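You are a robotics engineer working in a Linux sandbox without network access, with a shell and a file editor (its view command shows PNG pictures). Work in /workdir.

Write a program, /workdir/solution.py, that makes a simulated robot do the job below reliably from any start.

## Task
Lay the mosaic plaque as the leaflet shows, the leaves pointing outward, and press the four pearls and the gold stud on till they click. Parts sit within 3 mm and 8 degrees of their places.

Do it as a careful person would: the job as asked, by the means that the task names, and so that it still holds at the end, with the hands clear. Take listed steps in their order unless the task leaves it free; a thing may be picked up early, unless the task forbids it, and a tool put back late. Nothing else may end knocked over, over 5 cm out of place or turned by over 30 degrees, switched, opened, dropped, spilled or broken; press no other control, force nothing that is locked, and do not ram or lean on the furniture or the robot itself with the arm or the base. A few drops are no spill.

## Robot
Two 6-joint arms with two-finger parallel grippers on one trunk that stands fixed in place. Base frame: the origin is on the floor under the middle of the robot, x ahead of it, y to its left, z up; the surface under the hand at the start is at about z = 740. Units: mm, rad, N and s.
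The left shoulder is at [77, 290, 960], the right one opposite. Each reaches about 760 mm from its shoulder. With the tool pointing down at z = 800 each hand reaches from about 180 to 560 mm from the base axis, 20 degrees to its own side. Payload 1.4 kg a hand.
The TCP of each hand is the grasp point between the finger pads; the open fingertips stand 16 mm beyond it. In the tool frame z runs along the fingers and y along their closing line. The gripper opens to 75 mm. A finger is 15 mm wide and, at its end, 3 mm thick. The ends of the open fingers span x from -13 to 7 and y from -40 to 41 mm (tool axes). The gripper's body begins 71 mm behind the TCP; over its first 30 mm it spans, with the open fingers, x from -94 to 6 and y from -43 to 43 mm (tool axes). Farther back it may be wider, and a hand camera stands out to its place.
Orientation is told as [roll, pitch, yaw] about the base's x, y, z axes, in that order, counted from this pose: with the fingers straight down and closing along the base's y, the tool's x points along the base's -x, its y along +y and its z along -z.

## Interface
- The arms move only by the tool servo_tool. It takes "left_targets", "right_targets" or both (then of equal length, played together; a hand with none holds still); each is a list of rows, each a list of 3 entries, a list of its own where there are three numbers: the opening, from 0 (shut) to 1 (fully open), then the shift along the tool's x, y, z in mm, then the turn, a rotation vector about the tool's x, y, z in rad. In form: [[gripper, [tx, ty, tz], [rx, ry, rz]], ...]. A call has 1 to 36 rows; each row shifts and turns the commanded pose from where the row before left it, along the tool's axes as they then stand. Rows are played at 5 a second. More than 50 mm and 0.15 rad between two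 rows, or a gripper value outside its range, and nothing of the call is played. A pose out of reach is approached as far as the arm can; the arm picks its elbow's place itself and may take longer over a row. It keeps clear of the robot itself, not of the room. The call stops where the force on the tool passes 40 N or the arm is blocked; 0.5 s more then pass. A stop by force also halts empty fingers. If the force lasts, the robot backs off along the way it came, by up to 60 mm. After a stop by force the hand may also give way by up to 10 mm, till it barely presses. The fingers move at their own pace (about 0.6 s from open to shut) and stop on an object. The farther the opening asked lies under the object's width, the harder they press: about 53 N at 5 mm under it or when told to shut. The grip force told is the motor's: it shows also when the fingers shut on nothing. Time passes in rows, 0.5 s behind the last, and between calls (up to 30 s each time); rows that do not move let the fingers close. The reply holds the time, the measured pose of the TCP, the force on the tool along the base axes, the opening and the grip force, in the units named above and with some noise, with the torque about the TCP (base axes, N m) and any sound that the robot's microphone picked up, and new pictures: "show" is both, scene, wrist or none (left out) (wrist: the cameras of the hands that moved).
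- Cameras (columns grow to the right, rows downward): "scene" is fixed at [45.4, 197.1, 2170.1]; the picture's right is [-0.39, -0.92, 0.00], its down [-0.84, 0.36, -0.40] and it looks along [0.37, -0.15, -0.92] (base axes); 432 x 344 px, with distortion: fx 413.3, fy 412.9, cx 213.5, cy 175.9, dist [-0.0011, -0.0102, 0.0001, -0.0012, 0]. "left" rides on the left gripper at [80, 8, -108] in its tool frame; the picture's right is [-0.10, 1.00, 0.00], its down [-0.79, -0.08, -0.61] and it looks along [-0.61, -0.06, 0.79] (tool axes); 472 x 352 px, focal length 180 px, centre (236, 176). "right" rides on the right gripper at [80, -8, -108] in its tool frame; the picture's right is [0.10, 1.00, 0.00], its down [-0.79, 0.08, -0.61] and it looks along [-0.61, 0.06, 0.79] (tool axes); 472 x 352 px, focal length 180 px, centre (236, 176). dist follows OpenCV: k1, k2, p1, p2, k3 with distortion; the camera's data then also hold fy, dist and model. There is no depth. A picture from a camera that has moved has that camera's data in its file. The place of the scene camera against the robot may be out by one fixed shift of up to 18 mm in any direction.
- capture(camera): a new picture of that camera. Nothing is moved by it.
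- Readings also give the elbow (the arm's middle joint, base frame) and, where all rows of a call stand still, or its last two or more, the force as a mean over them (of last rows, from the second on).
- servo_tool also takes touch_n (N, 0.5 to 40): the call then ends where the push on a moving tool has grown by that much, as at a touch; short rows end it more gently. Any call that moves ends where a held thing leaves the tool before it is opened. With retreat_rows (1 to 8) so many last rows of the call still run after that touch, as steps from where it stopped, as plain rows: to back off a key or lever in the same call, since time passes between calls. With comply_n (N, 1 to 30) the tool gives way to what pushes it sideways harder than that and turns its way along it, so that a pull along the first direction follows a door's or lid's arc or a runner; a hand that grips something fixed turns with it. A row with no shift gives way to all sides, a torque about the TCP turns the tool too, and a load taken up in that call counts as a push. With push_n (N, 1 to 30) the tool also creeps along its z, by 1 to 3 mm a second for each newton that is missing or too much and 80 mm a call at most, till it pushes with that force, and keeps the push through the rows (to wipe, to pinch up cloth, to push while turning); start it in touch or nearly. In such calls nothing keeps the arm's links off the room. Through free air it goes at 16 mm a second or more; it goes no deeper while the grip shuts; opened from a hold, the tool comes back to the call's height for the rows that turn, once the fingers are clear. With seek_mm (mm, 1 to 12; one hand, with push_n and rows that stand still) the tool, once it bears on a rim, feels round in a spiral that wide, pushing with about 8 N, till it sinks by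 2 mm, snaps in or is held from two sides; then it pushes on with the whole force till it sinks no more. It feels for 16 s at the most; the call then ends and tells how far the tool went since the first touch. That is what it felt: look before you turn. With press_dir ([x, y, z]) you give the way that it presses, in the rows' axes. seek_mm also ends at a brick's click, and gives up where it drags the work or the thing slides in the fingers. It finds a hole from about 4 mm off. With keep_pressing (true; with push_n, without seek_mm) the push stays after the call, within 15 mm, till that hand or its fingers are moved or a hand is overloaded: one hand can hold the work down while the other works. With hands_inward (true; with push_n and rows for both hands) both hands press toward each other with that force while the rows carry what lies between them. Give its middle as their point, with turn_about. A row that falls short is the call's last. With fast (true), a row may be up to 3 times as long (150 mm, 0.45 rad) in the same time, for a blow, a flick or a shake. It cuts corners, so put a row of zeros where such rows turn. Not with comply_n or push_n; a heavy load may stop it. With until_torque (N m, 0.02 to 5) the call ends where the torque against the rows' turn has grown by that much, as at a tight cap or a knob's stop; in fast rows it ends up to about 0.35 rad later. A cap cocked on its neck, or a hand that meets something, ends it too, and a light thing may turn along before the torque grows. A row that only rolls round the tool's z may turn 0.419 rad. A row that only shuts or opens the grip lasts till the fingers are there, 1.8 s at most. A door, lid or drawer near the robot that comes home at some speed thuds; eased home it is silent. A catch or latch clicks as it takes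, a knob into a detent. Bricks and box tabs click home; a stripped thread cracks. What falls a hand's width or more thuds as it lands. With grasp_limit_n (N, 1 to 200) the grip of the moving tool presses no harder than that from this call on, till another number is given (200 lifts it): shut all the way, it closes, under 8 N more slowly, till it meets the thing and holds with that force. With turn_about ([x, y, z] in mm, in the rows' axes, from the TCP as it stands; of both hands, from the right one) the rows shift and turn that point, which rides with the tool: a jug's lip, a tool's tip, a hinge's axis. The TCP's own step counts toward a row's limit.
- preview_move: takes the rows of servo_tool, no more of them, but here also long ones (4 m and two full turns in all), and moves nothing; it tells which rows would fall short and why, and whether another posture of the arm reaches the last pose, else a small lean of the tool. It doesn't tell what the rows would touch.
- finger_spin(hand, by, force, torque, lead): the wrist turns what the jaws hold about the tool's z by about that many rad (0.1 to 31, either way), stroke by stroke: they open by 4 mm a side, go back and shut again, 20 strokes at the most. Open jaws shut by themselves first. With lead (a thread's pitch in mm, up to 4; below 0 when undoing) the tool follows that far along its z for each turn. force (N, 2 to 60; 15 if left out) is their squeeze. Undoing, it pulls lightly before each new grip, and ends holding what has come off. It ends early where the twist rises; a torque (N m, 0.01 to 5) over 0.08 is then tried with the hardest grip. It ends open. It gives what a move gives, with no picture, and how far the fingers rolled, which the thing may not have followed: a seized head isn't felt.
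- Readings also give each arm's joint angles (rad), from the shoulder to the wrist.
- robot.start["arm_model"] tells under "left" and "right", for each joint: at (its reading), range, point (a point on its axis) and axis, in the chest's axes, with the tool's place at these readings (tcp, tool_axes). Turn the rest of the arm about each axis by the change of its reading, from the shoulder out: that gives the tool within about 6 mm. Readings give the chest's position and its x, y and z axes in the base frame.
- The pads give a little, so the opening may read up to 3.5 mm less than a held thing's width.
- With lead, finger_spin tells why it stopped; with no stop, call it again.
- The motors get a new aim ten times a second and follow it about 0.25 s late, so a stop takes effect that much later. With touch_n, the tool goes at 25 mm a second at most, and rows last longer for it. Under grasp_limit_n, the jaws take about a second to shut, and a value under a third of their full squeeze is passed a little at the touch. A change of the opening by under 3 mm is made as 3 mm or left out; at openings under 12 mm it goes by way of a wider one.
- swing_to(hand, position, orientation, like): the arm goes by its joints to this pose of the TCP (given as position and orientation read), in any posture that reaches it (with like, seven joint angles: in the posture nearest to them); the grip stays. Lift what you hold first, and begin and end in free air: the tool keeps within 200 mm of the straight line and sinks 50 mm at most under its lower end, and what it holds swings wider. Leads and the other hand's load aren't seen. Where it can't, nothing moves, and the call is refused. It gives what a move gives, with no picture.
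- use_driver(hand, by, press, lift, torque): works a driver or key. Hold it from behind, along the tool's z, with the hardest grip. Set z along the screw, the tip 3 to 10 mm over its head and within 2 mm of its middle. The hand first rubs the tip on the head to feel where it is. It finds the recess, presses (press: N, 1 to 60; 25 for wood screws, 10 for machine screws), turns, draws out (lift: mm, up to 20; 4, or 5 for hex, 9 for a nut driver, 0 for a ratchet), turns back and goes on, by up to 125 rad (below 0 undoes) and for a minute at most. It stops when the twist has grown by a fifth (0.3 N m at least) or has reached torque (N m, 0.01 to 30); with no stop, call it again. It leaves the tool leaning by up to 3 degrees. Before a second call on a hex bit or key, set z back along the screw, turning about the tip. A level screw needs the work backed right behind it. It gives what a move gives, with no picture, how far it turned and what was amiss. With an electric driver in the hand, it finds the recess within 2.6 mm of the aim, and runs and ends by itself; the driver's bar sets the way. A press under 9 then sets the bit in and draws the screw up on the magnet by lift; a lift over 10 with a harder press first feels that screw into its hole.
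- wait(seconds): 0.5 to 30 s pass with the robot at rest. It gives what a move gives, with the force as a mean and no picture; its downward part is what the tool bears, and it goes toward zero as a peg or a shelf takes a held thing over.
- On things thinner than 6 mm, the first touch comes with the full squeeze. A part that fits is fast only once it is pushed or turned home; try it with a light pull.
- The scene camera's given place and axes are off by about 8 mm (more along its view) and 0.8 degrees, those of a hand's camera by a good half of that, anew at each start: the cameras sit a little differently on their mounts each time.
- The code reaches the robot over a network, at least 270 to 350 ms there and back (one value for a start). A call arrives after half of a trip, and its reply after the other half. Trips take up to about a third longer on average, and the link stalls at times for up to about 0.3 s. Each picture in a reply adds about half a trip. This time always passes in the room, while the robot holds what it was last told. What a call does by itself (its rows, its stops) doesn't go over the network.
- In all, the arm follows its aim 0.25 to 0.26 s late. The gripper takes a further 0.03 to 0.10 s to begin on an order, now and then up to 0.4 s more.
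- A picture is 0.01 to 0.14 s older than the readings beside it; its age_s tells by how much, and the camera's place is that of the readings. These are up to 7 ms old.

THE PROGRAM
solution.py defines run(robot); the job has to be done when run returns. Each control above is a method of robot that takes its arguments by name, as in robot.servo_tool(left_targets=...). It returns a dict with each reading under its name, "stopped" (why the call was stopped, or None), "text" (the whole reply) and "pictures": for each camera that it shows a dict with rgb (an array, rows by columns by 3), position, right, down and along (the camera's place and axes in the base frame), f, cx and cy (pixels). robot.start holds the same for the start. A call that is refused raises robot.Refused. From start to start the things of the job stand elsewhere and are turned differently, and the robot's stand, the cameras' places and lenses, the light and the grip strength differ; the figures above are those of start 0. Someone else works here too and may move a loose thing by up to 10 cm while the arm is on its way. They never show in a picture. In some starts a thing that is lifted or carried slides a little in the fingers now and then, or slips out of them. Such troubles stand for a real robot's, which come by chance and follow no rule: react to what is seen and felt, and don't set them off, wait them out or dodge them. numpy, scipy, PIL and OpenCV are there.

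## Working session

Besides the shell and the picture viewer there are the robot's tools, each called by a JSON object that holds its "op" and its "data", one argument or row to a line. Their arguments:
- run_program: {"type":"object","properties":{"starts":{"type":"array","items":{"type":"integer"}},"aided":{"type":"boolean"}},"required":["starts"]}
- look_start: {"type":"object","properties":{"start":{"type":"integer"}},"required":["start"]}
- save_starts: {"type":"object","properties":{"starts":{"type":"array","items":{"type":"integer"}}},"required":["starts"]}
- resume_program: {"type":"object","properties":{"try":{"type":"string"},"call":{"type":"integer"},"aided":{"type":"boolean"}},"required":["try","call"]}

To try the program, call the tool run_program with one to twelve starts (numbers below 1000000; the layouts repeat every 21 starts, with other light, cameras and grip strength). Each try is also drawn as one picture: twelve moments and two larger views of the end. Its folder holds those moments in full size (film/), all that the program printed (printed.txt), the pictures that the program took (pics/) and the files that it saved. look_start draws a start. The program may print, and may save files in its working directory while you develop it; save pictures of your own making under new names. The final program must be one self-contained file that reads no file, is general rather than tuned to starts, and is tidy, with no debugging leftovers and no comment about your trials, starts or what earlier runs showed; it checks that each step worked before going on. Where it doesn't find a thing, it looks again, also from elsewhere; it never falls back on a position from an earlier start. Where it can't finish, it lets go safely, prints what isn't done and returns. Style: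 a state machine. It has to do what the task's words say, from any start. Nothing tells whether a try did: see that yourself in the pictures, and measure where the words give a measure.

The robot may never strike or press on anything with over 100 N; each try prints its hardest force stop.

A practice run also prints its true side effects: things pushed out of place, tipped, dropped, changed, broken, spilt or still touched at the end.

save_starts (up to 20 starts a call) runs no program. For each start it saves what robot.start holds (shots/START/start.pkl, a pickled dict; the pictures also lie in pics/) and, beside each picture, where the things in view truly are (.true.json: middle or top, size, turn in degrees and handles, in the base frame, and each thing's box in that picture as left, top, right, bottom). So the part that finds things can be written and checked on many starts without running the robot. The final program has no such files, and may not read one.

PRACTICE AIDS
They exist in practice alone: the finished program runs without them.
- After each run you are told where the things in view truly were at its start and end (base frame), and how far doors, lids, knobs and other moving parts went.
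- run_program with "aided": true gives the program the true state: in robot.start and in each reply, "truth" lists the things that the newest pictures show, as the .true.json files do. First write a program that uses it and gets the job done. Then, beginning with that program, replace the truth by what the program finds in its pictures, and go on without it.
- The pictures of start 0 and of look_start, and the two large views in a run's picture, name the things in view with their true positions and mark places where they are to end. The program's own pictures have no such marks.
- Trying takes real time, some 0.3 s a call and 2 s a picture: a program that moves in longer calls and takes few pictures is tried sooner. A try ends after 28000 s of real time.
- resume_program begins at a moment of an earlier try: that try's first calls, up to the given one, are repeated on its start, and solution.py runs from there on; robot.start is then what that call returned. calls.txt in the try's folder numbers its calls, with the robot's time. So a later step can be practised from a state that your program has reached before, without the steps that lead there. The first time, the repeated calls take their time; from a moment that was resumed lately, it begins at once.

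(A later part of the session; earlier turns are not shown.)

```bash
cd /workdir; cat src/h_scout.py src/g_find.py
```

```text
GROUND_STEP = 2.0
GROUND_ORIGIN = np.array([100.0, -620])
GROUND = np.stack(np.meshgrid(np.arange(360), np.arange(660), indexing="ij"), -1) * GROUND_STEP + GROUND_ORIGIN

# The ways in which a tile may lie on its cell: in it, on its rim, or with one edge on the rim.
RESTS = [np.eye(4), pose(LATTICE_HEIGHT * UP)] + [pose(2.5 * UP, rotation((*axis, 0))) for axis in square(0.206)]


def ground_cells(points):
    cells = np.round((points[..., :2] - GROUND_ORIGIN) / GROUND_STEP).astype(int)
    return np.clip(cells[..., 0], 0, GROUND.shape[0] - 1), np.clip(cells[..., 1], 0, GROUND.shape[1] - 1)


def middle_of(thing):
    return apply(thing.pose, thing.shape.middle)


def distance_to(view, thing):
    return np.linalg.norm(middle_of(thing) - view.camera[:3, 3])


def share_shown(view, thing):
    return view.shows(apply(thing.pose, thing.shape.edge_points[::7])).mean()


class Scout:
    """Keeps the world up to date from each picture: follows known parts and adds new ones."""

    def __init__(self, world):
        self.world = world
        self.laid = {}
        self.leads = []
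        self.woodness = np.zeros(GROUND.shape[:2], np.float32)
        self.obstacles = []

    def parts(self):
        """The followed things, and the small parts that are laid on them."""
        return self.world.things + [Thing(seat.kind, place) for seat, place in self.laid_poses().items()]

    def laid_poses(self):
        return {seat: self.world.find(seat.carrier).pose @ offset for seat, offset in self.laid.items()}

    def sits(self, view, seat):
        """A vote on whether the picture shows a laid tile flat in its cell: 1 if so, below 0 if not, else 0."""
        tile, offset = Thing(seat.kind, self.laid_poses()[seat]), self.laid.pop(seat)
        others = self.surroundings(view, tile)
        self.laid[seat] = offset
        if self.world.find(seat.carrier).last_view is not view or share_shown(view, tile) < 0.55 or distance_to(view, tile) > 260:
            return 0
        sights = [(view, TILE_TOPS[seat.kind])]
        flat = fit_pose(sights, tile.pose, (0.4, 0.4, 0.2, 0.005, 0.005, 0.012), FINE, others, 1.5)
        free = min((fit_pose(sights, tile.pose @ rest, (1.5, 1.5, 3, 0.08, 0.08, 0.04), COARSE[1:2] + FINE, others, 1.5,
                             tile.pose @ pose(1.5 * UP)) for rest in RESTS), key=lambda fit: fit.misfit)
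        if max(flat.score, free.score) < 0.48:
            return -0.5
        off = inverse(tile.pose) @ free.pose
        signs = int(tilt_of(off) > 0.085 or off[2, 3] > 3) + int(flat.score < free.score - 0.085)
        return 1 - signs

    def surroundings(self, view, thing):
        """The bodies that may overlap the thing in the picture."""
        def cone(part):
            return unit(middle_of(part) - view.camera[:3, 3]), np.arcsin(min(part.shape.radius / distance_to(view, part), 1))

        sight, spread = cone(thing)
        parts = [(part, 1) for part in self.parts() if part is not thing]
        if view.arm.load and view.arm.load is not thing:
            view.arm.load.pose = view.camera @ inverse(view.arm.mount) @ view.arm.load.grip
            parts.append((view.arm.load, 2))
        return [(part.shape, part.pose, rank) for part, rank in parts
                if np.arccos(min(cone(part)[0] @ sight, 1)) < spread + cone(part)[1]]

    def study(self, view, focus=None):
        things = sorted(self.world.things, key=lambda t: (t.kind not in PLATES, t is not focus, distance_to(view, t)))
        followed = 0
        for thing in things:
            plate, shown = thing.kind in PLATES, share_shown(view, thing)
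            if shown < (0.15 if plate else 0.3 if thing is focus else 0.9) or distance_to(view, thing) > (500 if plate else 330):
                continue
            if self.follow(view, thing):
                followed += 1
            elif plate and not view.arm.calibrated:
                self.follow(view, thing, self.plate_guess(view, thing))
            elif not plate and not thing.placed:
                thing.trust -= 2
                if thing.trust < 0:
                    self.forget(thing)
            if followed >= 6 and not plate:
                break
        self.discover(view)

    def follow(self, view, thing, guess=None):
        """Fit the thing where it is expected, and take the fit in if it is sound."""
        doubt = self.world.doubt(view.arm.side, view.joints, thing.pose, thing)
        slack = 4 * doubt + np.diag(np.square([0.5] * 3 + [0.5 / thing.shape.radius] * 3))
        stages = stages_for(view, thing.pose, doubt, thing.shape.radius)
        fit = fit_pose([(view, thing.shape)], thing.pose if guess is None else guess, slack, stages,
                       self.surroundings(view, thing), prior=thing.pose)
        moved = pose_step(inverse(thing.pose) @ fit.pose)
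        noise = fit_bias(view, thing)
        sound = fit.score > LEAST_SCORE[thing.kind] and fit.count > LEAST_EDGES[thing.kind]
        if not sound or moved @ np.linalg.solve(doubt + noise, moved) > 40:
            return False
        self.world.observe(view.arm.side, view.joints, thing, fit, noise)
        thing.trust, thing.last_view = min(thing.trust + 1, 3), view
        self.rest(thing)
        view.camera = self.world.camera(view.arm.side, view.joints)
        return True

    def on_plaque(self, thing):
        base = self.world.find("base")
        return bool(base) and np.abs(apply(inverse(base.pose), middle_of(thing))[:2]).max() < BASE_SIDE / 2

    def rest(self, thing):
        """A small part that lies flat lies either on the table or on a board; the filter is told once it is plain which."""
        if thing.kind in PLATES or thing.levelled or self.on_plaque(thing):
            return
        if abs(tilt_of(thing.pose) - np.pi / 2 * thing.lying) > (0.3 if thing.kind in CAP_COLOURS else 0.09):
            return
        middle, grounds = middle_of(thing), np.array([TABLE, TABLE + BOARD])
        around = self.woodness[ground_cells(middle[:2] + circle(thing.shape.radius + 4, 40))]
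        board = np.mean(around[around != 0] < 0) if np.count_nonzero(around) > 15 else 0.4
        foot = middle[2] - (CAP_RADII[thing.kind] if thing.lying else thing.shape.middle[2])
        misses = np.square((foot - grounds) / np.hypot(1.5, 1.5 * self.world.height_doubt(thing)))
        odds = (misses[0] - misses[1]) / 2 + np.clip(13 * (board - 0.4), -4, 4)
        if abs(odds) > 3.5 and misses[int(odds > 0)] < 12 and thing.trust > 1:
            self.world.level(thing, grounds[int(odds > 0)])
            thing.levelled = True

    def plate_guess(self, view, plate):
        """Where the picture shows a plate, whatever the filter expects; None if it does not show it well."""
        lattice = self.world.find("lattice")
        stacked = lattice is not None and lattice.placed
        fit = plate_fit(view, "lattice" if stacked else plate.kind)
        if fit.score < (0.6 if self.laid else 0.8) or fit.count < 150 or share_shown(view, Thing(plate.kind, fit.pose)) < 0.55:
            return None
        return fit.pose @ flat_pose(0, 0, 0, np.round((yaw_of(plate.pose) - yaw_of(fit.pose)) / (np.pi / 2)) * np.pi / 2)

    def relocate(self, view, plate):
        """Look for a plate that has been moved, and move what lies on it along."""
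        guess = self.plate_guess(view, plate)
        if guess is None:
            return False
        shift = flat_pose(*guess[:2, 3], plate.position[2], yaw_of(guess)) @ inverse(flat_pose(*plate.position, yaw_of(plate.pose)))
        stack = [thing for thing in self.world.things if thing.placed or thing.kind == "base"]
        moved = stack if plate in stack else [plate]
        for thing in moved:
            thing.pose = shift @ thing.pose
        self.world.loosen(moved, (8, 8, 0, 0, 0, 0.06))
        return all([self.follow(view, thing) or thing is not plate for thing in moved])

    def discover(self, view):
        for kind in PLATES:
            if not self.world.find(kind) and not (view.arm.load and view.arm.load.kind == kind):
                fit = plate_fit(view, kind)
                if fit.score > 0.85 and fit.count > 250:
                    height = TABLE + BASE_HEIGHT + 2 * (kind == "lattice")
                    spread = (30, 30, 0.01, 0.001, 0.001, 0.2) if kind == "base" else (30, 30, 3, 0.02, 0.02, 0.2)
                    self.adopt(view, kind, flat_pose(*fit.pose[:2, 3], height, yaw_of(fit.pose)), spread, fit.pose)
        if not view.arm.calibrated:
            return
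        self.map_ground(view)
        lattice, base = self.world.find("lattice"), self.world.find("base")
        for kind in BLOBS:
            for point in blob_points(view, kind, base, lattice):
                if not self.explained(view, point) and not self.identify(view, kind, point):
                    self.add_lead(kind, point)

    def identify(self, view, kind, point):
        others = self.surroundings(view, Thing(kind, pose(point)))
        fit = (cap_fit if kind in CAP_COLOURS else tile_fit)(view, kind, point, others)
        found = Thing(kind, fit.pose)
        if (fit.score < NEW_SCORE[kind] or fit.count < 1.5 * LEAST_EDGES[kind]
                or share_shown(view, found) < 0.9 or distance_to(view, found) > 310):
            return False
        turn = 0.5 if kind in CAP_COLOURS else 0.2
        return self.adopt(view, kind, fit.pose, (8, 8, 8, turn, turn, 0.2))

    def adopt(self, view, kind, place, spread, guess=None):
        thing = self.world.add(kind, place, spread)
        thing.trust = 0
        if not self.follow(view, thing, guess):
            self.world.remove(thing)
        return thing in self.world.things

    def add_lead(self, kind, point):
        """Remember a place that is worth a closer look if a part of this kind is missing."""
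        if np.all(point[:2] > GROUND[50, 50]) and np.all(point[:2] < GROUND[-40, -30]):
            self.leads.append((kind, point))

    def forget(self, thing):
        if thing in self.world.things:
            self.world.remove(thing)
            self.add_lead(thing.kind, middle_of(thing))

    def explained(self, view, point):
        """Whether a known small part stands on the line of sight to the point."""
        sight = unit(point - view.camera[:3, 3])
        return any(np.linalg.norm(np.cross(middle_of(part) - view.camera[:3, 3], sight)) < 0.75 * part.shape.radius
                   for part in self.parts() + [view.arm.load] * bool(view.arm.load) if part.kind not in PLATES)

    def map_ground(self, view):
        """Count for each spot how often it showed the table's wood rather than a board."""
        near = np.linalg.norm(GROUND - view.camera[:2, 3], axis=2) < 260
        points = np.c_[GROUND[near], np.full(near.sum(), TABLE + 2)]
        shown = view.shows(points)
        column, row = np.round(view.project(points[shown])).astype(int).T
        red, green, blue = cv2.GaussianBlur(view.rgb, (0, 0), 1.2)[row, column].T + 1
        yellowness = np.log(green ** 2 / (red * blue))
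        brown = (red > 1.25 * blue) & (red < 1.85 * blue) & (yellowness > -0.03) & (yellowness < 0.25)
        votes = np.zeros(len(points), np.float32)
        votes[shown] = brown * np.sign(yellowness - 0.08)
        self.woodness[near] = np.clip(self.woodness[near] + votes, -3, 3)

    def heights(self, without=None):
        """A map of how high the things on the table stand; what is not known as bare table counts as a board."""
        bare = cv2.medianBlur((self.woodness > 0).astype(np.uint8), 5)
        heights = np.where(bare, TABLE, TABLE + BOARD).astype(np.float32)
        tops = list(self.obstacles)
        for part in self.parts():
            if part is not without:
                points = apply(part.pose, part.shape.vertices)
                tops += [points[part.shape.loops[face][0]] for face in np.flatnonzero(part.shape.normals @ part.pose[2, :3] > 0.3)]
        for outline in sorted(tops, key=lambda outline: outline[:, 2].max()):
            cells = (outline[:, 1::-1] - GROUND_ORIGIN[::-1]) / GROUND_STEP
            cv2.fillPoly(heights, [np.round(cells * 8).astype(np.int32)], float(outline[:, 2].max()), shift=3)
        return heights


# ---------------------------------------------------------------------------
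# Finding and following the parts in the hand cameras' pictures
# ---------------------------------------------------------------------------

# The share of a part's edges that must match: to follow it, to take it for new, and to measure it in the fingers.
LEAST_SCORE = {**dict.fromkeys(TILE_COLOURS, 0.62), **dict.fromkeys(CAP_COLOURS, 0.5), "base": 0.55, "lattice": 0.65}
NEW_SCORE = {**dict.fromkeys(TILE_COLOURS, 0.76), **dict.fromkeys(CAP_COLOURS, 0.7)}
HELD_SCORE = {**dict.fromkeys(TILE_COLOURS, 0.42), **dict.fromkeys(CAP_COLOURS, 0.45), "lattice": 0.55}
LEAST_EDGES = {**dict.fromkeys(PLATES, 50), **dict.fromkeys(TILE_COLOURS, 30), **dict.fromkeys(CAP_COLOURS, 9)}
MAP_STEP = 3.0
MAP_GRID = np.stack(np.meshgrid(np.arange(120, 820, MAP_STEP), np.arange(-600, 700, MAP_STEP), indexing="ij"), -1)


def plate_guesses(view, kind):
    """Poses at which the base's or the lattice's pattern best matches the picture as seen from above."""
    height = TABLE + BASE_HEIGHT + (LATTICE_HEIGHT + 1) * (kind == "lattice")
    points = np.c_[MAP_GRID.reshape(-1, 2), np.full(MAP_GRID.size // 2, height)]
    where = view.project(points).reshape(MAP_GRID.shape).astype(np.float32)
    red, green, blue = cv2.split(cv2.remap(view.rgb, where, None, cv2.INTER_LINEAR) + 1)
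    seen = view.shows(points).reshape(red.shape)
    pattern = np.zeros((111, 111), np.float32)

    def paint(outlines, value):
        cv2.fillPoly(pattern, [np.round((o[:, 1::-1] / MAP_STEP + 55) * 8).astype(np.int32) for o in outlines], value, shift=3)

    if kind == "base":
        feature = np.clip((np.sqrt(red * blue) / green - 1.35) / 0.15, -1, 1)
        paint([square(BASE_SIDE + 30)], -1)
        paint([square(BASE_SIDE)], 1)
    else:
        feature = np.clip((np.minimum(green, blue) - 155) / 35, -1, 1)
        paint([square(LATTICE_SIDE + 14)], -1)
        paint([SHAPES[kind].vertices[loop] for loop in SHAPES[kind].loops[-1]], 1)
    yaws = np.arange(-45, 45, 4)
    scores = np.array([cv2.filter2D(feature * seen, -1, cv2.warpAffine(
        pattern, cv2.getRotationMatrix2D((55, 55), float(yaw), 1), pattern.shape)) for yaw in yaws])
    best, guesses = scores.max(0), []
    for _ in range(3):
        i, j = np.unravel_index(np.argmax(best), best.shape)
        if best[i, j] > 0.15 * np.abs(pattern).sum():
            z = height - LATTICE_HEIGHT * (kind == "lattice")
            guesses.append(flat_pose(*MAP_GRID[i, j], z, np.radians(yaws[np.argmax(scores[:, i, j])])))
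        cv2.circle(best, (int(j), int(i)), 8, 0, -1)
    return guesses


def fit_bias(view, thing, depth=0.0):
    """The covariance of the error that a fit shares among all its edges; it is greatest along the line of sight."""
    sight = apply(inverse(thing.pose), view.camera[:3, 3]) - thing.shape.middle
    distance = np.linalg.norm(sight)
    blur = 0.25 * distance / view.focal / (BASE_SIDE if thing.kind in PLATES else 14 if thing.kind in CAP_COLOURS else 40)
    noise = np.diag(np.square([0.0006 * distance] * 3 + [blur * (4 if thing.kind in CAP_COLOURS else 1.3)] * 3))
    noise[:3, :3] += np.outer(sight, sight) * max(blur, depth / distance) ** 2
    about = twist_map(pose(thing.shape.middle))
    return about @ noise @ about.T


def stages_for(view, place, doubt, size):
    pixels = (np.sqrt(np.trace(doubt[:3, :3])) + size * np.sqrt(np.trace(doubt[3:, 3:]))) * view.focal
    pixels /= np.linalg.norm(view.camera[:3, 3] - place[:3, 3])
    return FINE if pixels < 2 else COARSE if pixels < 7 or size < 50 else WIDE


# For each small part: the range of hue in degrees, of saturation, and of the area that it shows in square mm.
BLOBS = {"leaf": ((95, 205), (0.15, 1), (150, 1800)), "clover": ((245, 312), (0.08, 1), (150, 1800)),
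         "pegged": ((-6, 19), (0.42, 1), (110, 1500)), "daisy": ((44, 66), (0.45, 1), (110, 1500)),
         "stud": ((26, 54), (0.6, 1), (100, 520)), "pearl": ((-30, 330), (0, 0.24), (70, 380))}


def blob_points(view, kind, base, lattice):
    """Places on the table that show about the colour and the size of a small part."""
    hues, saturations, areas = BLOBS[kind]
    hue, saturation, value = cv2.split(cv2.cvtColor(cv2.GaussianBlur(view.rgb, (0, 0), 0.8), cv2.COLOR_RGB2HSV))
    mask = (((hue - hues[0]) % 360 <= hues[1] - hues[0]) & (saturation >= saturations[0]) & (saturation <= saturations[1])
            & (value > 60) & (view.hidden == 0)).astype(np.uint8)
    if lattice and kind == "pearl":
        sketch = Sketch(view, [(lattice.shape, lattice.pose, 1)], np.zeros(2), view.size)
        bars = cv2.resize(sketch.image, view.size, interpolation=cv2.INTER_NEAREST)
        mask[cv2.dilate(bars, np.ones((3, 3), np.uint8)) > 0] = 0
    mask = cv2.morphologyEx(mask, cv2.MORPH_OPEN, np.ones((2, 2), np.uint8))
    mask = cv2.morphologyEx(mask, cv2.MORPH_CLOSE, np.ones((3, 3) if kind == "pearl" else (5, 5), np.uint8))
    points = []
    for contour in cv2.findContours(mask, cv2.RETR_EXTERNAL, cv2.CHAIN_APPROX_NONE)[0]:
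        moments = cv2.moments(cv2.convexHull(contour))
        if moments["m00"] < 12:
            continue
        pixel = np.array([moments["m10"], moments["m01"]]) / moments["m00"] - 1
        point = view.on_plane(pixel, TABLE + BASE_HEIGHT + 8)
        if not base or np.abs(apply(inverse(base.pose), point)[:2]).max() > BASE_SIDE / 2:
            point = view.on_plane(pixel, TABLE + BOARD + 3)
        local = apply(inverse(view.camera), point)
        area = (moments["m00"] + len(contour) / 2) * local[2] ** 3 / np.linalg.norm(local) / view.focal ** 2
        if areas[0] < area < areas[1] and np.linalg.norm(local) < 420:
            points.append(point)
    return points


def lying_pose(centre, heading):
    """A cap on its side, its dome pointing along the heading."""
    return flat_pose(*centre, heading) @ pose(axes=rotation((0, np.pi / 2, 0))) @ pose(-CAP_HEIGHT / 2 * UP)


def cap_fit(view, kind, centre, others=(), leeway=4):
    """The best fit of a cap whose middle is near the given point, upright or on its side."""
    sights, slack = [(view, SHAPES[kind])], (leeway, leeway, leeway, 0.25, 0.25, 0.01)
    upright = fit_pose(sights, pose(centre - CAP_HEIGHT / 2 * UP), slack, COARSE[1:], others)
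    centre = apply(upright.pose, CAP_HEIGHT / 2 * UP) if upright.score > 0.4 else centre
    if upright.misfit < 0.12:
        return upright
    lying = min((fit_pose(sights, lying_pose(centre, k * np.pi / 4), slack, COARSE[2:], others) for k in range(8)),
                key=lambda fit: fit.misfit)
    return lying if lying.misfit < upright.misfit - 0.03 else upright


def tile_fit(view, kind, centre, others=()):
    """The best fit of a tile that stands about upright near the given point."""
    sights, slack = [(view, SHAPES[kind])], (5, 5, 4, 0.15, 0.15, 0.4)
    fits = [fit_pose(sights, flat_pose(*centre - 4 * UP, yaw), slack, COARSE[:3], others) for yaw in np.radians([0, 30, 60])]
    best = min(fits, key=lambda fit: fit.misfit).pose
    turns = range(4 if kind == "leaf" else 1)
    return min((fit_pose(sights, best @ flat_pose(0, 0, 0, k * np.pi / 2), slack, COARSE[1:], others) for k in turns),
               key=lambda fit: fit.misfit)


def plate_fit(view, kind, others=()):
    fits = [fit_pose([(view, SHAPES[kind])], guess, (15, 15, 15, 0.05, 0.05, 0.08), WIDE[2:], others)
            for guess in plate_guesses(view, kind)]
    return max(fits, key=lambda fit: fit.score, default=Fit(np.eye(4)))
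```

```bash
cd /workdir; cat src/a_math.py src/b_shape.py src/b2_parts.py
```

```text
import copy

import cv2
import numpy as np
from scipy.optimize import least_squares
from scipy.spatial.transform import Rotation

cv2.setNumThreads(1)

# ---------------------------------------------------------------------------
# Poses: 4 x 4 matrices, in mm and rad
# ---------------------------------------------------------------------------

UP = np.array([0.0, 0.0, 1.0])
DOWN_AXES = np.diag([-1.0, 1.0, -1.0])


def rotation(vector):
    return cv2.Rodrigues(np.asarray(vector, float))[0]


def rotation_vector(matrix):
    return Rotation.from_matrix(matrix[:3, :3]).as_rotvec()


def pose(position=(0, 0, 0), axes=np.eye(3)):
    result = np.eye(4)
    result[:3, :3], result[:3, 3] = axes, position
    return result


def flat_pose(x, y, z, yaw=0.0):
    return pose((x, y, z), rotation(UP * yaw))


def step_pose(step):
    """The pose of a small step: three shifts, then a rotation vector."""
    return pose(step[:3], rotation(step[3:6]))


def pose_step(transform):
    return np.r_[transform[:3, 3], rotation_vector(transform)]


def inverse(transform):
    return pose(-transform[:3, :3].T @ transform[:3, 3], transform[:3, :3].T)


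def apply(transform, points):
    return np.asarray(points, float) @ transform[:3, :3].T + transform[:3, 3]


def apply_each(transforms, points):
    return points @ np.swapaxes(transforms[..., :3, :3], -1, -2) + transforms[..., None, :3, 3]


def yaw_of(transform):
    return np.arctan2(transform[1, 0], transform[0, 0])


def tilt_of(transform):
    return np.arccos(np.clip(transform[2, 2], -1, 1))


def wrap(angle, period=2 * np.pi):
    return (angle + period / 2) % period - period / 2


def unit(vector):
    return vector / (np.linalg.norm(vector, axis=-1, keepdims=True) + 1e-12)



def twist_map(place):
    """The matrix that turns a small step in a pose's axes into a shift and a turn about the origin."""
    result = np.kron(np.eye(2), place[:3, :3])
    result[:3, 3:] = np.cross(place[:3, 3], place[:3, :3].T).T
    return result

# ---------------------------------------------------------------------------
# Shapes of the parts
# ---------------------------------------------------------------------------

class Shape:
    """Coloured faces, with points along their edges for matching against a picture."""

    def __init__(self, spacing, wall_shade=0.6):
        self.spacing, self.wall_shade = spacing, wall_shade
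        self.vertices, self.faces, self.paints = [], [], {}
        self.emphasis = np.eye(3, dtype=np.float32)

    def face(self, outlines, normal, colour, layer, surface=None):
        """Faces of one surface blend into each other; higher layers hide lower ones."""
        loops = []
        for outline in outlines:
            loops.append(len(self.vertices) + np.arange(len(outline)))
            self.vertices.extend(outline)
        rise = int(round(2.4 * normal[2]))
        sector = int(round(np.arctan2(normal[1], normal[0]) / (np.pi / 4))) % 8 if normal[2] < 0.95 else -1
        shade = self.wall_shade + (1 - self.wall_shade) * max(rise, 0) / 2
        paint = self.paints.setdefault((colour, sector, rise), (len(self.paints), np.array(colour) * shade))[0]
        self.faces.append((loops, normal, paint, layer, surface or ("own", len(self.faces))))

    def decal(self, outlines, z, colour, layer):
        self.face([np.c_[o, np.full(len(o), z)] for o in outlines], UP, colour, layer)

    def prism(self, outlines, bottom, top, colour, layer, top_layer=None):
        """The first outline is the outer one, the others are holes; all run anticlockwise."""
        for index, outline in enumerate(outlines):
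            surface = ("wall", len(self.faces))
            for a, b in zip(outline, np.roll(outline, -1, 0)):
                normal = unit(np.array([b[1] - a[1], a[0] - b[0], 0])) * (-1 if index else 1)
                self.face([[(*a, bottom), (*b, bottom), (*b, top), (*a, top)]], normal, colour, layer, surface)
        self.decal(outlines, top, colour, top_layer or layer + 1)

    def lathe(self, profile, colour, layer, centre=(0, 0), sides=20):
        """A round body, from (radius, height) pairs that run from its foot to its top."""
        surface = ("lathe", len(self.faces))
        ring = circle(1, sides)
        for (r0, z0), (r1, z1) in zip(profile, profile[1:]):
            for a, b in zip(ring, np.roll(ring, -1, 0)):
                normal = unit(np.r_[unit(a + b) * (z1 - z0), r0 - r1])
                corners = [(*(centre + a * r0), z0), (*(centre + b * r0), z0),
                           (*(centre + b * r1), z1), (*(centre + a * r1), z1)]
                self.face([corners], normal, colour, layer, surface)

    def finish(self):
        self.vertices = np.array(self.vertices, float)
        self.middle = (self.vertices.min(0) + self.vertices.max(0)) / 2
        self.radius = np.linalg.norm(self.vertices - self.middle, axis=1).max()
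        self.loops = [f[0] for f in self.faces]
        self.normals = np.array([f[1] for f in self.faces])
        self.paint = np.array([f[2] for f in self.faces])
        self.layer = np.array([f[3] for f in self.faces])
        surfaces = {}
        self.surface = np.array([surfaces.setdefault(f[4], len(surfaces)) for f in self.faces])
        self.middles = np.array([self.vertices[loops[0]].mean(0) for loops in self.loops])
        self.colours = np.array([colour for _, colour in self.paints.values()])
        edges = np.array([(a, b, face) for face, loops in enumerate(self.loops)
                          for loop in loops for a, b in zip(loop, np.roll(loop, -1))])
        spans = self.vertices[edges[:, 1]] - self.vertices[edges[:, 0]]
        lengths = np.linalg.norm(spans, axis=1)
        counts = np.ceil(lengths / self.spacing - 1e-6).astype(int)
        owner = np.repeat(np.arange(len(edges)), counts)
        share = np.concatenate([(np.arange(n) + 0.5) / n for n in counts if n])
        self.edge_ends, self.edge_share = edges[owner, :2], share
        self.edge_points = self.vertices[edges[owner, 0]] + spans[owner] * share[:, None]
        self.edge_spans = spans[owner] / counts[owner, None]
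        self.edge_face = edges[owner, 2]
        return self


def circle(radius, sides=20):
    angles = np.arange(sides) * 2 * np.pi / sides
    return radius * np.c_[np.cos(angles), np.sin(angles)]


def square(side):
    return side / 2 * np.array([(1.0, 1), (-1, 1), (-1, -1), (1, -1)])


def diamond(side):
    return circle(side / np.sqrt(2), 4)


def quarter_turns(outline):
    return [np.asarray(outline, float) @ rotation(UP * k * np.pi / 2)[:2, :2].T for k in range(4)]


def flower(petals, reach, radius, steps):
    """The outline of overlapping round petals whose middles lie at the given reach."""
    half = np.pi / petals
    notch = reach * np.cos(half) + np.sqrt(radius ** 2 - (reach * np.sin(half)) ** 2)
    spread = np.arctan2(notch * np.sin(half), notch * np.cos(half) - reach)
    arc = np.linspace(-spread, spread, steps + 1)[:-1]
    petal = reach + radius * np.exp(1j * arc)
    points = np.concatenate([petal * np.exp(2j * half * k) for k in range(petals)])
    return np.c_[points.real, points.imag]



TABLE = 740.0
BOARD = 8.0
BASE_HEIGHT, BASE_SIDE = 18.0, 203.0
PEG_REACH, PEG_RADIUS, PEG_HEIGHT = 82.0, 2.4, 12.0
LATTICE_SIDE, LATTICE_HEIGHT = 184.0, 5.0
CELL_STEP, CELL_SIDE = 29.7, 34.85
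TILE_SIDE, PLATE_HEIGHT, KNOB_HEIGHT = 34.0, 4.6, 15.9
CAP_RADII, CAP_SHOULDER, CAP_HEIGHT = {"pearl": 8.0, "stud": 9.6}, 10.0, 15.2

TILE_COLOURS = {"pegged": ((220, 105, 85), (245, 210, 185)), "daisy": ((215, 190, 70), (238, 238, 215)),
                "leaf": ((65, 150, 140), (160, 215, 170)), "clover": ((150, 110, 185), (228, 210, 235))}
CAP_COLOURS = {"pearl": (200, 195, 185), "stud": (175, 130, 40)}
CELLS = {"pegged": np.zeros((1, 2)), "daisy": square(2 * CELL_STEP),
         "leaf": circle(2 * CELL_STEP, 4), "clover": square(4 * CELL_STEP)}
PEGS = square(2 * PEG_REACH)
PLATES = ("base", "lattice")


def add_peg(shape, centre, bottom, top):
    profile = [(PEG_RADIUS, bottom), (PEG_RADIUS, top - 1), (PEG_RADIUS - 1, top), (0, top)]
    shape.lathe(profile, CAP_COLOURS["stud"], 8, centre, 10)


def base_shape(pegs_from):
    """The base has its origin on its top face; all other parts have theirs on their underside."""
    shape = Shape(2.5)
    shape.prism([square(BASE_SIDE)], -14.4, 0, (205, 90, 125), -2)
    for centre in PEGS:
        add_peg(shape, centre, pegs_from, PEG_HEIGHT)
    return shape.finish()


def lattice_shape():
    holes = [diamond(CELL_SIDE) + centre for centres in CELLS.values() for centre in centres]
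    tip, frame = 3 * CELL_STEP - CELL_SIDE / np.sqrt(2), 85.9
    for y in (-CELL_STEP, CELL_STEP):
        holes += quarter_turns([(tip, y), (frame, y - frame + tip), (frame, y + frame - tip)])
    notch = np.array([(frame, 67.6), (frame, 75.6), (82, 74.5), (78, 75.5)])
    holes += quarter_turns(notch) + quarter_turns(notch[::-1, ::-1])
    holes += [circle(3, 12) + centre for centre in PEGS]
    corner = LATTICE_SIDE / 2 - 3 + circle(3, 12)[:4]
    shape = Shape(2.5, 0.4)
    shape.prism([np.concatenate(quarter_turns(corner))] + holes, 0, LATTICE_HEIGHT, (235, 233, 220), 0, 4)
    return shape.finish()


def leaf_outline():
    """The leaf points along +x."""
    half = np.array([(18, 0), (12, 3.2), (6, 5.9), (2, 7.4), (-3, 7.9), (-7, 7.05), (-10, 5.7), (-13, 2.5), (-15.2, 0)])
    return np.r_[half, half[-2:0:-1] * (1, -1)]


KNOBS = {"pegged": circle(9.9), "daisy": flower(8, 6.7, 3.35, 4), "leaf": leaf_outline(), "clover": flower(4, 5.05, 5.1, 7)}


def tile_shape(kind, plate_from=0):
    plate, knob = TILE_COLOURS[kind]
    shape = Shape(1.2)
    if plate_from < PLATE_HEIGHT:
        shape.prism([diamond(TILE_SIDE)], plate_from, PLATE_HEIGHT, plate, 1)
    else:
        shape.decal([diamond(TILE_SIDE)], PLATE_HEIGHT, plate, 2)
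    shape.decal([diamond(30.75), diamond(28.35)], PLATE_HEIGHT, tuple(np.add(knob, 1)), 3)
    shape.prism([KNOBS[kind]], PLATE_HEIGHT, KNOB_HEIGHT, knob, 5)
    if kind == "pegged":
        add_peg(shape, (0, 0), KNOB_HEIGHT, KNOB_HEIGHT + 7)
    elif kind == "daisy":
        shape.decal([circle(3.55, 12)], KNOB_HEIGHT, (225, 150, 45), 7)
    elif kind == "clover":
        shape.decal([circle(2.2, 10)], KNOB_HEIGHT, plate, 7)
    else:
        vein = np.array([(-0.55, 0), (4.85, -4.85), (5.4, -4.3), (0.55, 0), (5.4, 4.3), (4.85, 4.85)])
        for outline in [square(1) * (27.3, 0.8) + (0.45, 0)] + [vein + (x, 0) for x in (-9, -4, 1)]:
            shape.decal([outline], KNOB_HEIGHT, (90, 140, 110), 7)
    return shape.finish()


def cap_shape(kind):
    shape, radius = Shape(1.2, 0.75), CAP_RADII[kind]
    dome = [(radius * np.cos(a), CAP_SHOULDER + (CAP_HEIGHT - CAP_SHOULDER) * np.sin(a) ** 1.7)
            for a in np.radians([0, 25, 45, 67, 90])]
    shape.lathe([(0, 0), (radius, 0)] + dome, CAP_COLOURS[kind], 9, sides=24)
    # On a glossy dome the hue tells more than the brightness.
    hue = unit(np.array(CAP_COLOURS[kind]) ** 1.5)
    shape.emphasis = (1.5 * np.eye(3) - 0.9 * np.outer(hue, hue)).astype(np.float32)
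    return shape.finish()


SHAPES = {"base": base_shape(0), "lattice": lattice_shape(),
          **{kind: tile_shape(kind) for kind in TILE_COLOURS}, **{kind: cap_shape(kind) for kind in CAP_COLOURS}}
COVERED_BASE = base_shape(LATTICE_HEIGHT)
TILE_TOPS = {kind: tile_shape(kind, PLATE_HEIGHT) for kind in TILE_COLOURS}

# Cross sections of a finger in tool axes: z, the near and the far x, the outer and the inner y beyond the gap.
FINGER_SECTIONS = ((16, 6.35, -4.37, 2.66, 0), (5, 6.68, -15.27, 4.37, 0.1), (-11.76, 7.11, -29.88, 7.09, 0.92),
                   (-35, 7.47, -50.84, 16.56, 2.39), (-62, 8.0, -81.3, 27.1, 3.5))


def finger_rings(gap):
    return np.array([[[(x, side * (gap / 2 + y), z) for x, y in ((near, inner), (near, outer), (far, outer), (far, inner))]
                      for z, near, far, outer, inner in FINGER_SECTIONS] for side in (-1, 1)])


def finger_shape(gap):
    shape = Shape(1.5, 1.0)
    for rings in finger_rings(gap):
        for a, b in zip(rings, rings[1:]):
            for k in range(4):
                corners = np.array([a[k - 1], a[k], b[k], b[k - 1]])
                normal = unit(np.cross(corners[2] - corners[0], corners[3] - corners[1]))
                normal *= np.sign(normal @ (corners.mean(0) - (a + b).mean(0) / 2))
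                shape.face([corners], normal, (45, 43, 40), 0, "finger")
    return shape.finish()
```

```bash
cd /workdir; cat src/f_arm.py src/d_kin.py
```

```text
# ---------------------------------------------------------------------------
# Moving an arm. A "hand" pose is the true pose of the tool, as the filter knows it.
# ---------------------------------------------------------------------------

FULL_GAP = 75.0
PINCH = np.array([1.0, 0, 12])
ROWS_PER_CALL = 36
LEAST_RADIUS = 260.0
# The robot's own stand, and the points of a hand that have to stay clear of it.
STAND_FRONT, STAND_TOP = 206.0, 915.0
HAND_HULL = np.array([(0, 28, 10), (0, -28, 10), (80, 0, -108), (-94, 43, -80), (-94, -43, -80), (0, 43, -75), (0, -43, -75)])
JOINT_STIFFNESS = np.array([62, 62, 62, 17, 10, 10.0])
# A fading shake of all joints leaves them in the middle of their friction's play.
PLAY = np.array([0.006, 0.016, -0.02, 0.01, 0.008, 0.008])
SHAKE = np.outer([1.5, -1.2, 1, -0.8, 0.6, -0.4, 0, 0], PLAY)
BODY_ROW = 230
WOOD = np.array([195, 170, 130.0])


class Trouble(Exception):
    """A step did not go as planned."""


class Arm:
    def __init__(self, robot, side, world):
        self.robot, self.side, self.world = robot, side, world
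        self.mount = MOUNTS[side]
        self.opening = FULL_GAP
        self.load = None
        self.calibrated, self.front = False, STAND_FRONT
        self.tints, self.finger_views = [], []
        self.heard = ""
        self.take(robot.start)
        self.aim = self.joints

    def take(self, reply):
        self.reply = reply
        self.joints = joints_for(self.side, read_tool(reply, self.side))
        self.gap = reply[self.side + "_finger_gap"]
        self.force = np.array(reply[self.side + "_ft_force"])
        self.heard += " " + str(reply.get("heard", ""))

    def hand_at(self, joints):
        return self.world.camera(self.side, joints) @ inverse(self.mount)

    @property
    def hand(self):
        return self.hand_at(self.joints)

    def joints_for(self, hand):
        return self.world.joints(self.side, hand @ self.mount)

    def clearance(self, hands):
        points = apply_each(hands, HAND_HULL)
        return np.maximum(points[..., 0] - self.front, points[..., 2] - STAND_TOP).min(-1)

    def room(self, hands):
        """How much the joints have to spare at each hand pose; below 0 if it is too far off or too near the robot."""
        points = apply_each(hands, np.array([(0, 0, 0), (0, 0, -150)]))
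        radius = np.linalg.norm(points[..., :2] - SHOULDERS[self.side][:2], axis=-1).min(-1)
        joints = self.world.rough_joints(self.side, hands @ self.mount)
        straight = np.fmin(joints[..., 2] - self.world.elbows(self.side)[1][0], joint_room(joints))
        return np.minimum(straight, np.minimum(radius - LEAST_RADIUS, self.clearance(hands)) / 100)

    def polar(self, hand):
        """Bearing and radius from the shoulder, height, and roll, pitch and yaw against that bearing."""
        x, y, z = hand[:3, 3] - SHOULDERS[self.side]
        bearing = np.arctan2(y, x)
        angles = Rotation.from_matrix(rotation(-UP * bearing) @ hand[:3, :3] @ DOWN_AXES).as_euler("xyz")
        return np.r_[bearing, np.hypot(x, y), z, angles]

    def from_polar(self, values):
        turn = rotation(UP * values[0])
        return pose(SHOULDERS[self.side] + turn @ (values[1], 0, values[2]),
                    turn @ Rotation.from_euler("xyz", values[3:]).as_matrix() @ DOWN_AXES)

    def course(self, *hands, pace=22.0):
        """Joint aims that sweep from one hand pose to the next, easing in and out of each."""
        course = [self.aim]
        for hand in hands:
            start, goal = course[-1], self.joints_for(hand)
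            if joint_room(goal) < -0.1:
                raise Trouble(f"the {self.side} arm does not reach {hand[:3, 3].round()}")
            ends = self.polar(self.hand_at(start)), self.polar(hand)
            stride = pose_step(inverse(self.hand_at(start)) @ hand)
            count = int(max(np.linalg.norm(stride[:3]), 300 * np.linalg.norm(stride[3:])) / pace) + 2
            for share in 0.5 - 0.5 * np.cos(np.linspace(0, np.pi, count + 1)[1:]):
                between = self.from_polar(ends[0] + share * (ends[1] - ends[0]))
                between[0, 3] += np.clip(-self.clearance(between), 0, 400 * share * (1 - share))
                joints = self.joints_for(between)
                course.append(joints if joint_room(joints) > -0.1 else start + share * (goal - start))
            course.append(goal)
        return course[1:]

    def play(self, course, picture=False, **options):
        """Play joint aims as rows of tool steps."""
        if not np.isfinite(course).all():
            raise Trouble(f"the {self.side} arm does not reach far enough")
        rows, aims = [], [self.aim]
        for goal in course:
            start = aims[-1]
            stride = pose_step(inverse(tool_at(self.side, start)) @ tool_at(self.side, goal))
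            count = int(max(np.linalg.norm(stride[:3]) / 42, np.linalg.norm(stride[3:]) / 0.13)) + 1
            aims += [start + (goal - start) * (k + 1) / count for k in range(count)]
        for before, after in zip(aims, aims[1:]):
            stride = pose_step(inverse(tool_at(self.side, before)) @ tool_at(self.side, after))
            rows.append([self.opening / FULL_GAP, stride[:3].tolist(), stride[3:].tolist()])
        for first in range(0, len(rows), ROWS_PER_CALL):
            show = "wrist" if picture and first + ROWS_PER_CALL >= len(rows) else "none"
            targets = {self.side + "_targets": rows[first:first + ROWS_PER_CALL]}
            try:
                self.take(self.robot.servo_tool(**targets, show=show, **options))
            except self.robot.Refused as refusal:
                raise Trouble(f"the {self.side} arm refused a move: {refusal}")
            if self.reply["stopped"] or "out of reach" in self.reply["text"]:
                self.aim = self.joints
                self.front += 6 * ("robot's body" in self.reply["text"])
                raise Trouble(f"the {self.side} arm stopped: {self.reply['stopped'] or 'out of reach'}")
        self.aim = aims[-1]

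    def move(self, *hands, picture=False, settle=True):
        course = self.course(*hands)
        self.play(course + list(course[-1] + SHAKE if settle else []), picture)
        if settle:
            # Commands are relative, so the absolute aim is only known from where the arm comes to rest.
            miss = np.linalg.norm(pose_step(inverse(tool_at(self.side, self.aim)) @ tool_at(self.side, self.joints))[:3])
            self.aim = self.aim + np.interp(miss, (1.5, 5), (0.4, 0.85)) * (self.joints - self.aim)
        return self.view() if picture else None

    def bearing(self, hand, force):
        """The joint aims at which the soft arm, held at this pose, pushes with the given force."""
        joints = self.joints_for(hand)
        _, points, axes = arm_chain(self.side, joints)
        return joints + np.cross(axes, apply(hand, PINCH) - points[:6]) @ force / 1000 / JOINT_STIFFNESS

    def glide(self, *legs, tremble=0.9, picture=False):
        """Go through (joint aims, rows) legs while the joints tremble, so that friction does not hold them back."""
        course = [self.aim]
        for goal, count in legs:
            course += list(np.linspace(course[-1], goal, count + 1)[1:])
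        course += course[-1:] * 5
        swings = tremble * (-1.0) ** np.arange(len(course)) * np.minimum(np.arange(len(course))[::-1] - 1, 4).clip(0) / 4
        self.play(list(course + np.outer(swings, PLAY))[1:], picture)
        return self.view() if picture else None

    def grip(self, opening, hand=None, force=20):
        """Shut or open the fingers; if a pose is given, go there afterwards and look."""
        self.opening = float(np.clip(opening, 0, FULL_GAP))
        onward = [] if hand is None else self.course(hand)
        self.play([self.aim] * 3 + onward + onward[-1:], bool(onward), grasp_limit_n=force)
        return self.view() if onward else None

    def capture(self):
        self.play([self.aim], True)
        return self.view()

    def view(self):
        """The newest picture, balanced on the table's wood, with the hand masked."""
        picture = self.reply["pictures"][self.side]
        self.world.arrive(self.side, self.joints)
        pixels = picture["rgb"][:150:3, ::3].reshape(-1, 3) / WOOD
        wooden = pixels[(np.ptp(pixels, axis=1) < 0.16 * pixels.mean(1)) & (pixels.mean(1) > 0.62)]
        if len(wooden) > 1500 or not self.tints:
            self.tints.append(np.median(wooden if len(wooden) else pixels, 0))
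        view = View(picture, self.world.camera(self.side, self.joints), np.median(self.tints[:12], 0))
        view.arm, view.joints, view.gap = self, self.joints, self.gap
        self.mask_hand(view)
        return view

    def mask_hand(self, view):
        view.hidden[:] = 0
        view.hidden[BODY_ROW:] = 1
        for rings in view.pixels(apply(inverse(self.mount), finger_rings(view.gap))):
            for pair in zip(rings, rings[1:]):
                hull = cv2.convexHull(np.round(np.concatenate(pair) * 8).astype(np.int32))
                cv2.fillConvexPoly(view.hidden, hull, 1, shift=3)
        view.hidden = cv2.dilate(view.hidden, np.ones((3, 3), np.uint8))

    def find_fingers(self, view):
        """Measure how the camera sits on the hand, from the fingers' outline in all such pictures so far."""
        own = copy.copy(view)
        own.camera, own.hidden = MOUNTS[self.side], np.zeros_like(view.hidden)
        own.hidden[BODY_ROW:] = 1
        self.finger_views.append((own, finger_shape(view.gap)))
        fit = fit_pose(self.finger_views, np.eye(4), (3, 3, 3, 0.006, 0.006, 0.006), ((3, 16), (3, 9), (2, 6)) + COARSE[1:])
        self.mount = inverse(fit.pose) @ MOUNTS[self.side]
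        self.mask_hand(view)
        return fit


# ---------------------------------------------------------------------------
# The arms' geometry; joints run from the shoulder's turn to the wrist's roll
# ---------------------------------------------------------------------------

JOINT_AXES = np.array([(0, 0, 1.0), (0, 1, 0), (0, 1, 0), (0, 1, 0), (0, 0, 1), (1, 0, 0)])
LINKS = np.array([(20, 0, 0.0), (0, 0, 264), (245, 0, 60), (74, 0, 0), (0, 0, 0), (166.3, 0, -44)])
LINK_MASSES = np.array([0, 1.3, 1.2, 0.45, 0.4, 0.6])
TOOL_AXES = np.array([(0, 0, 1.0), (0, 1, 0), (-1, 0, 0)])
JOINT_LOW = np.array([-2.5, -1.535, -1.535, -1.535, -1.535, -2.059])
JOINT_HIGH = np.array([2.5, 2.059, 1.483, 1.535, 1.535, 2.059])
SHOULDERS = {"left": np.array([60.0, 300, 960]), "right": np.array([60.0, -300, 960])}


def arm_chain(side, joints):
    """The tool's pose, the joints' places followed by the tool's, and the joints' axes."""
    turn, points, axes = np.eye(3), [SHOULDERS[side]], []
    for angle, axis, link in zip(joints, JOINT_AXES, LINKS):
        turn = turn @ rotation(axis * angle)
        axes.append(turn @ axis)
        points.append(points[-1] + turn @ link)
    return pose(points[-1], turn @ TOOL_AXES), np.array(points), np.array(axes)


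def tool_at(side, joints):
    return arm_chain(side, joints)[0]


def joints_for(side, tools):
    """The joint angles for one tool pose or many; the elbow is NaN where the arm is too short."""
    axes = tools[..., :3, :3] @ TOOL_AXES.T
    wrist = tools[..., :3, 3] - axes @ LINKS[5] - SHOULDERS[side]
    turn = np.arctan2(wrist[..., 1], wrist[..., 0])
    ahead = np.stack([np.cos(turn), np.sin(turn), 0 * turn], -1)
    across = np.cross(UP, ahead)
    pointing = axes[..., 0]
    swing = np.arcsin(np.clip(np.sum(pointing * across, -1), -1, 1))
    pitch = np.arctan2(-pointing[..., 2], np.sum(pointing * ahead, -1))
    hinge = ahead * np.sin(pitch)[..., None] + UP * np.cos(pitch)[..., None]
    roll = np.arctan2(np.sum(hinge * axes[..., 1], -1), np.sum(hinge * axes[..., 2], -1))
    span = np.hypot(wrist[..., 0], wrist[..., 1]) - LINKS[0, 0] + 1j * wrist[..., 2] - LINKS[3, 0] * np.exp(-1j * pitch)
    upper, fore = LINKS[1:3, 0] + 1j * LINKS[1:3, 2]
    cosine = (np.abs(span) ** 2 - abs(upper) ** 2 - abs(fore) ** 2) / (2 * abs(upper * fore))
    elbow = np.arccos(np.where(np.abs(cosine) <= 1, cosine, np.nan)) - np.angle(upper / fore)
    lift = np.angle((upper + fore * np.exp(-1j * elbow)) * np.conj(span))
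    return np.stack([turn, lift, elbow, pitch - lift - elbow, swing, roll], -1)


def joint_room(joints):
    """The least angle left to any joint's limit; -1 if out of reach."""
    return np.nan_to_num(np.minimum(joints - JOINT_LOW, JOINT_HIGH - joints).min(-1), nan=-1.0)


def leaning(lean, heading):
    """Tool axes with level jaws, the fingers leaning forward from straight down along the heading."""
    return rotation(UP * heading) @ rotation((0, -lean, 0)) @ DOWN_AXES


def read_tool(reply, side):
    return pose(reply[side + "_position"], Rotation.from_euler("xyz", reply[side + "_orientation"]).as_matrix() @ DOWN_AXES)
```

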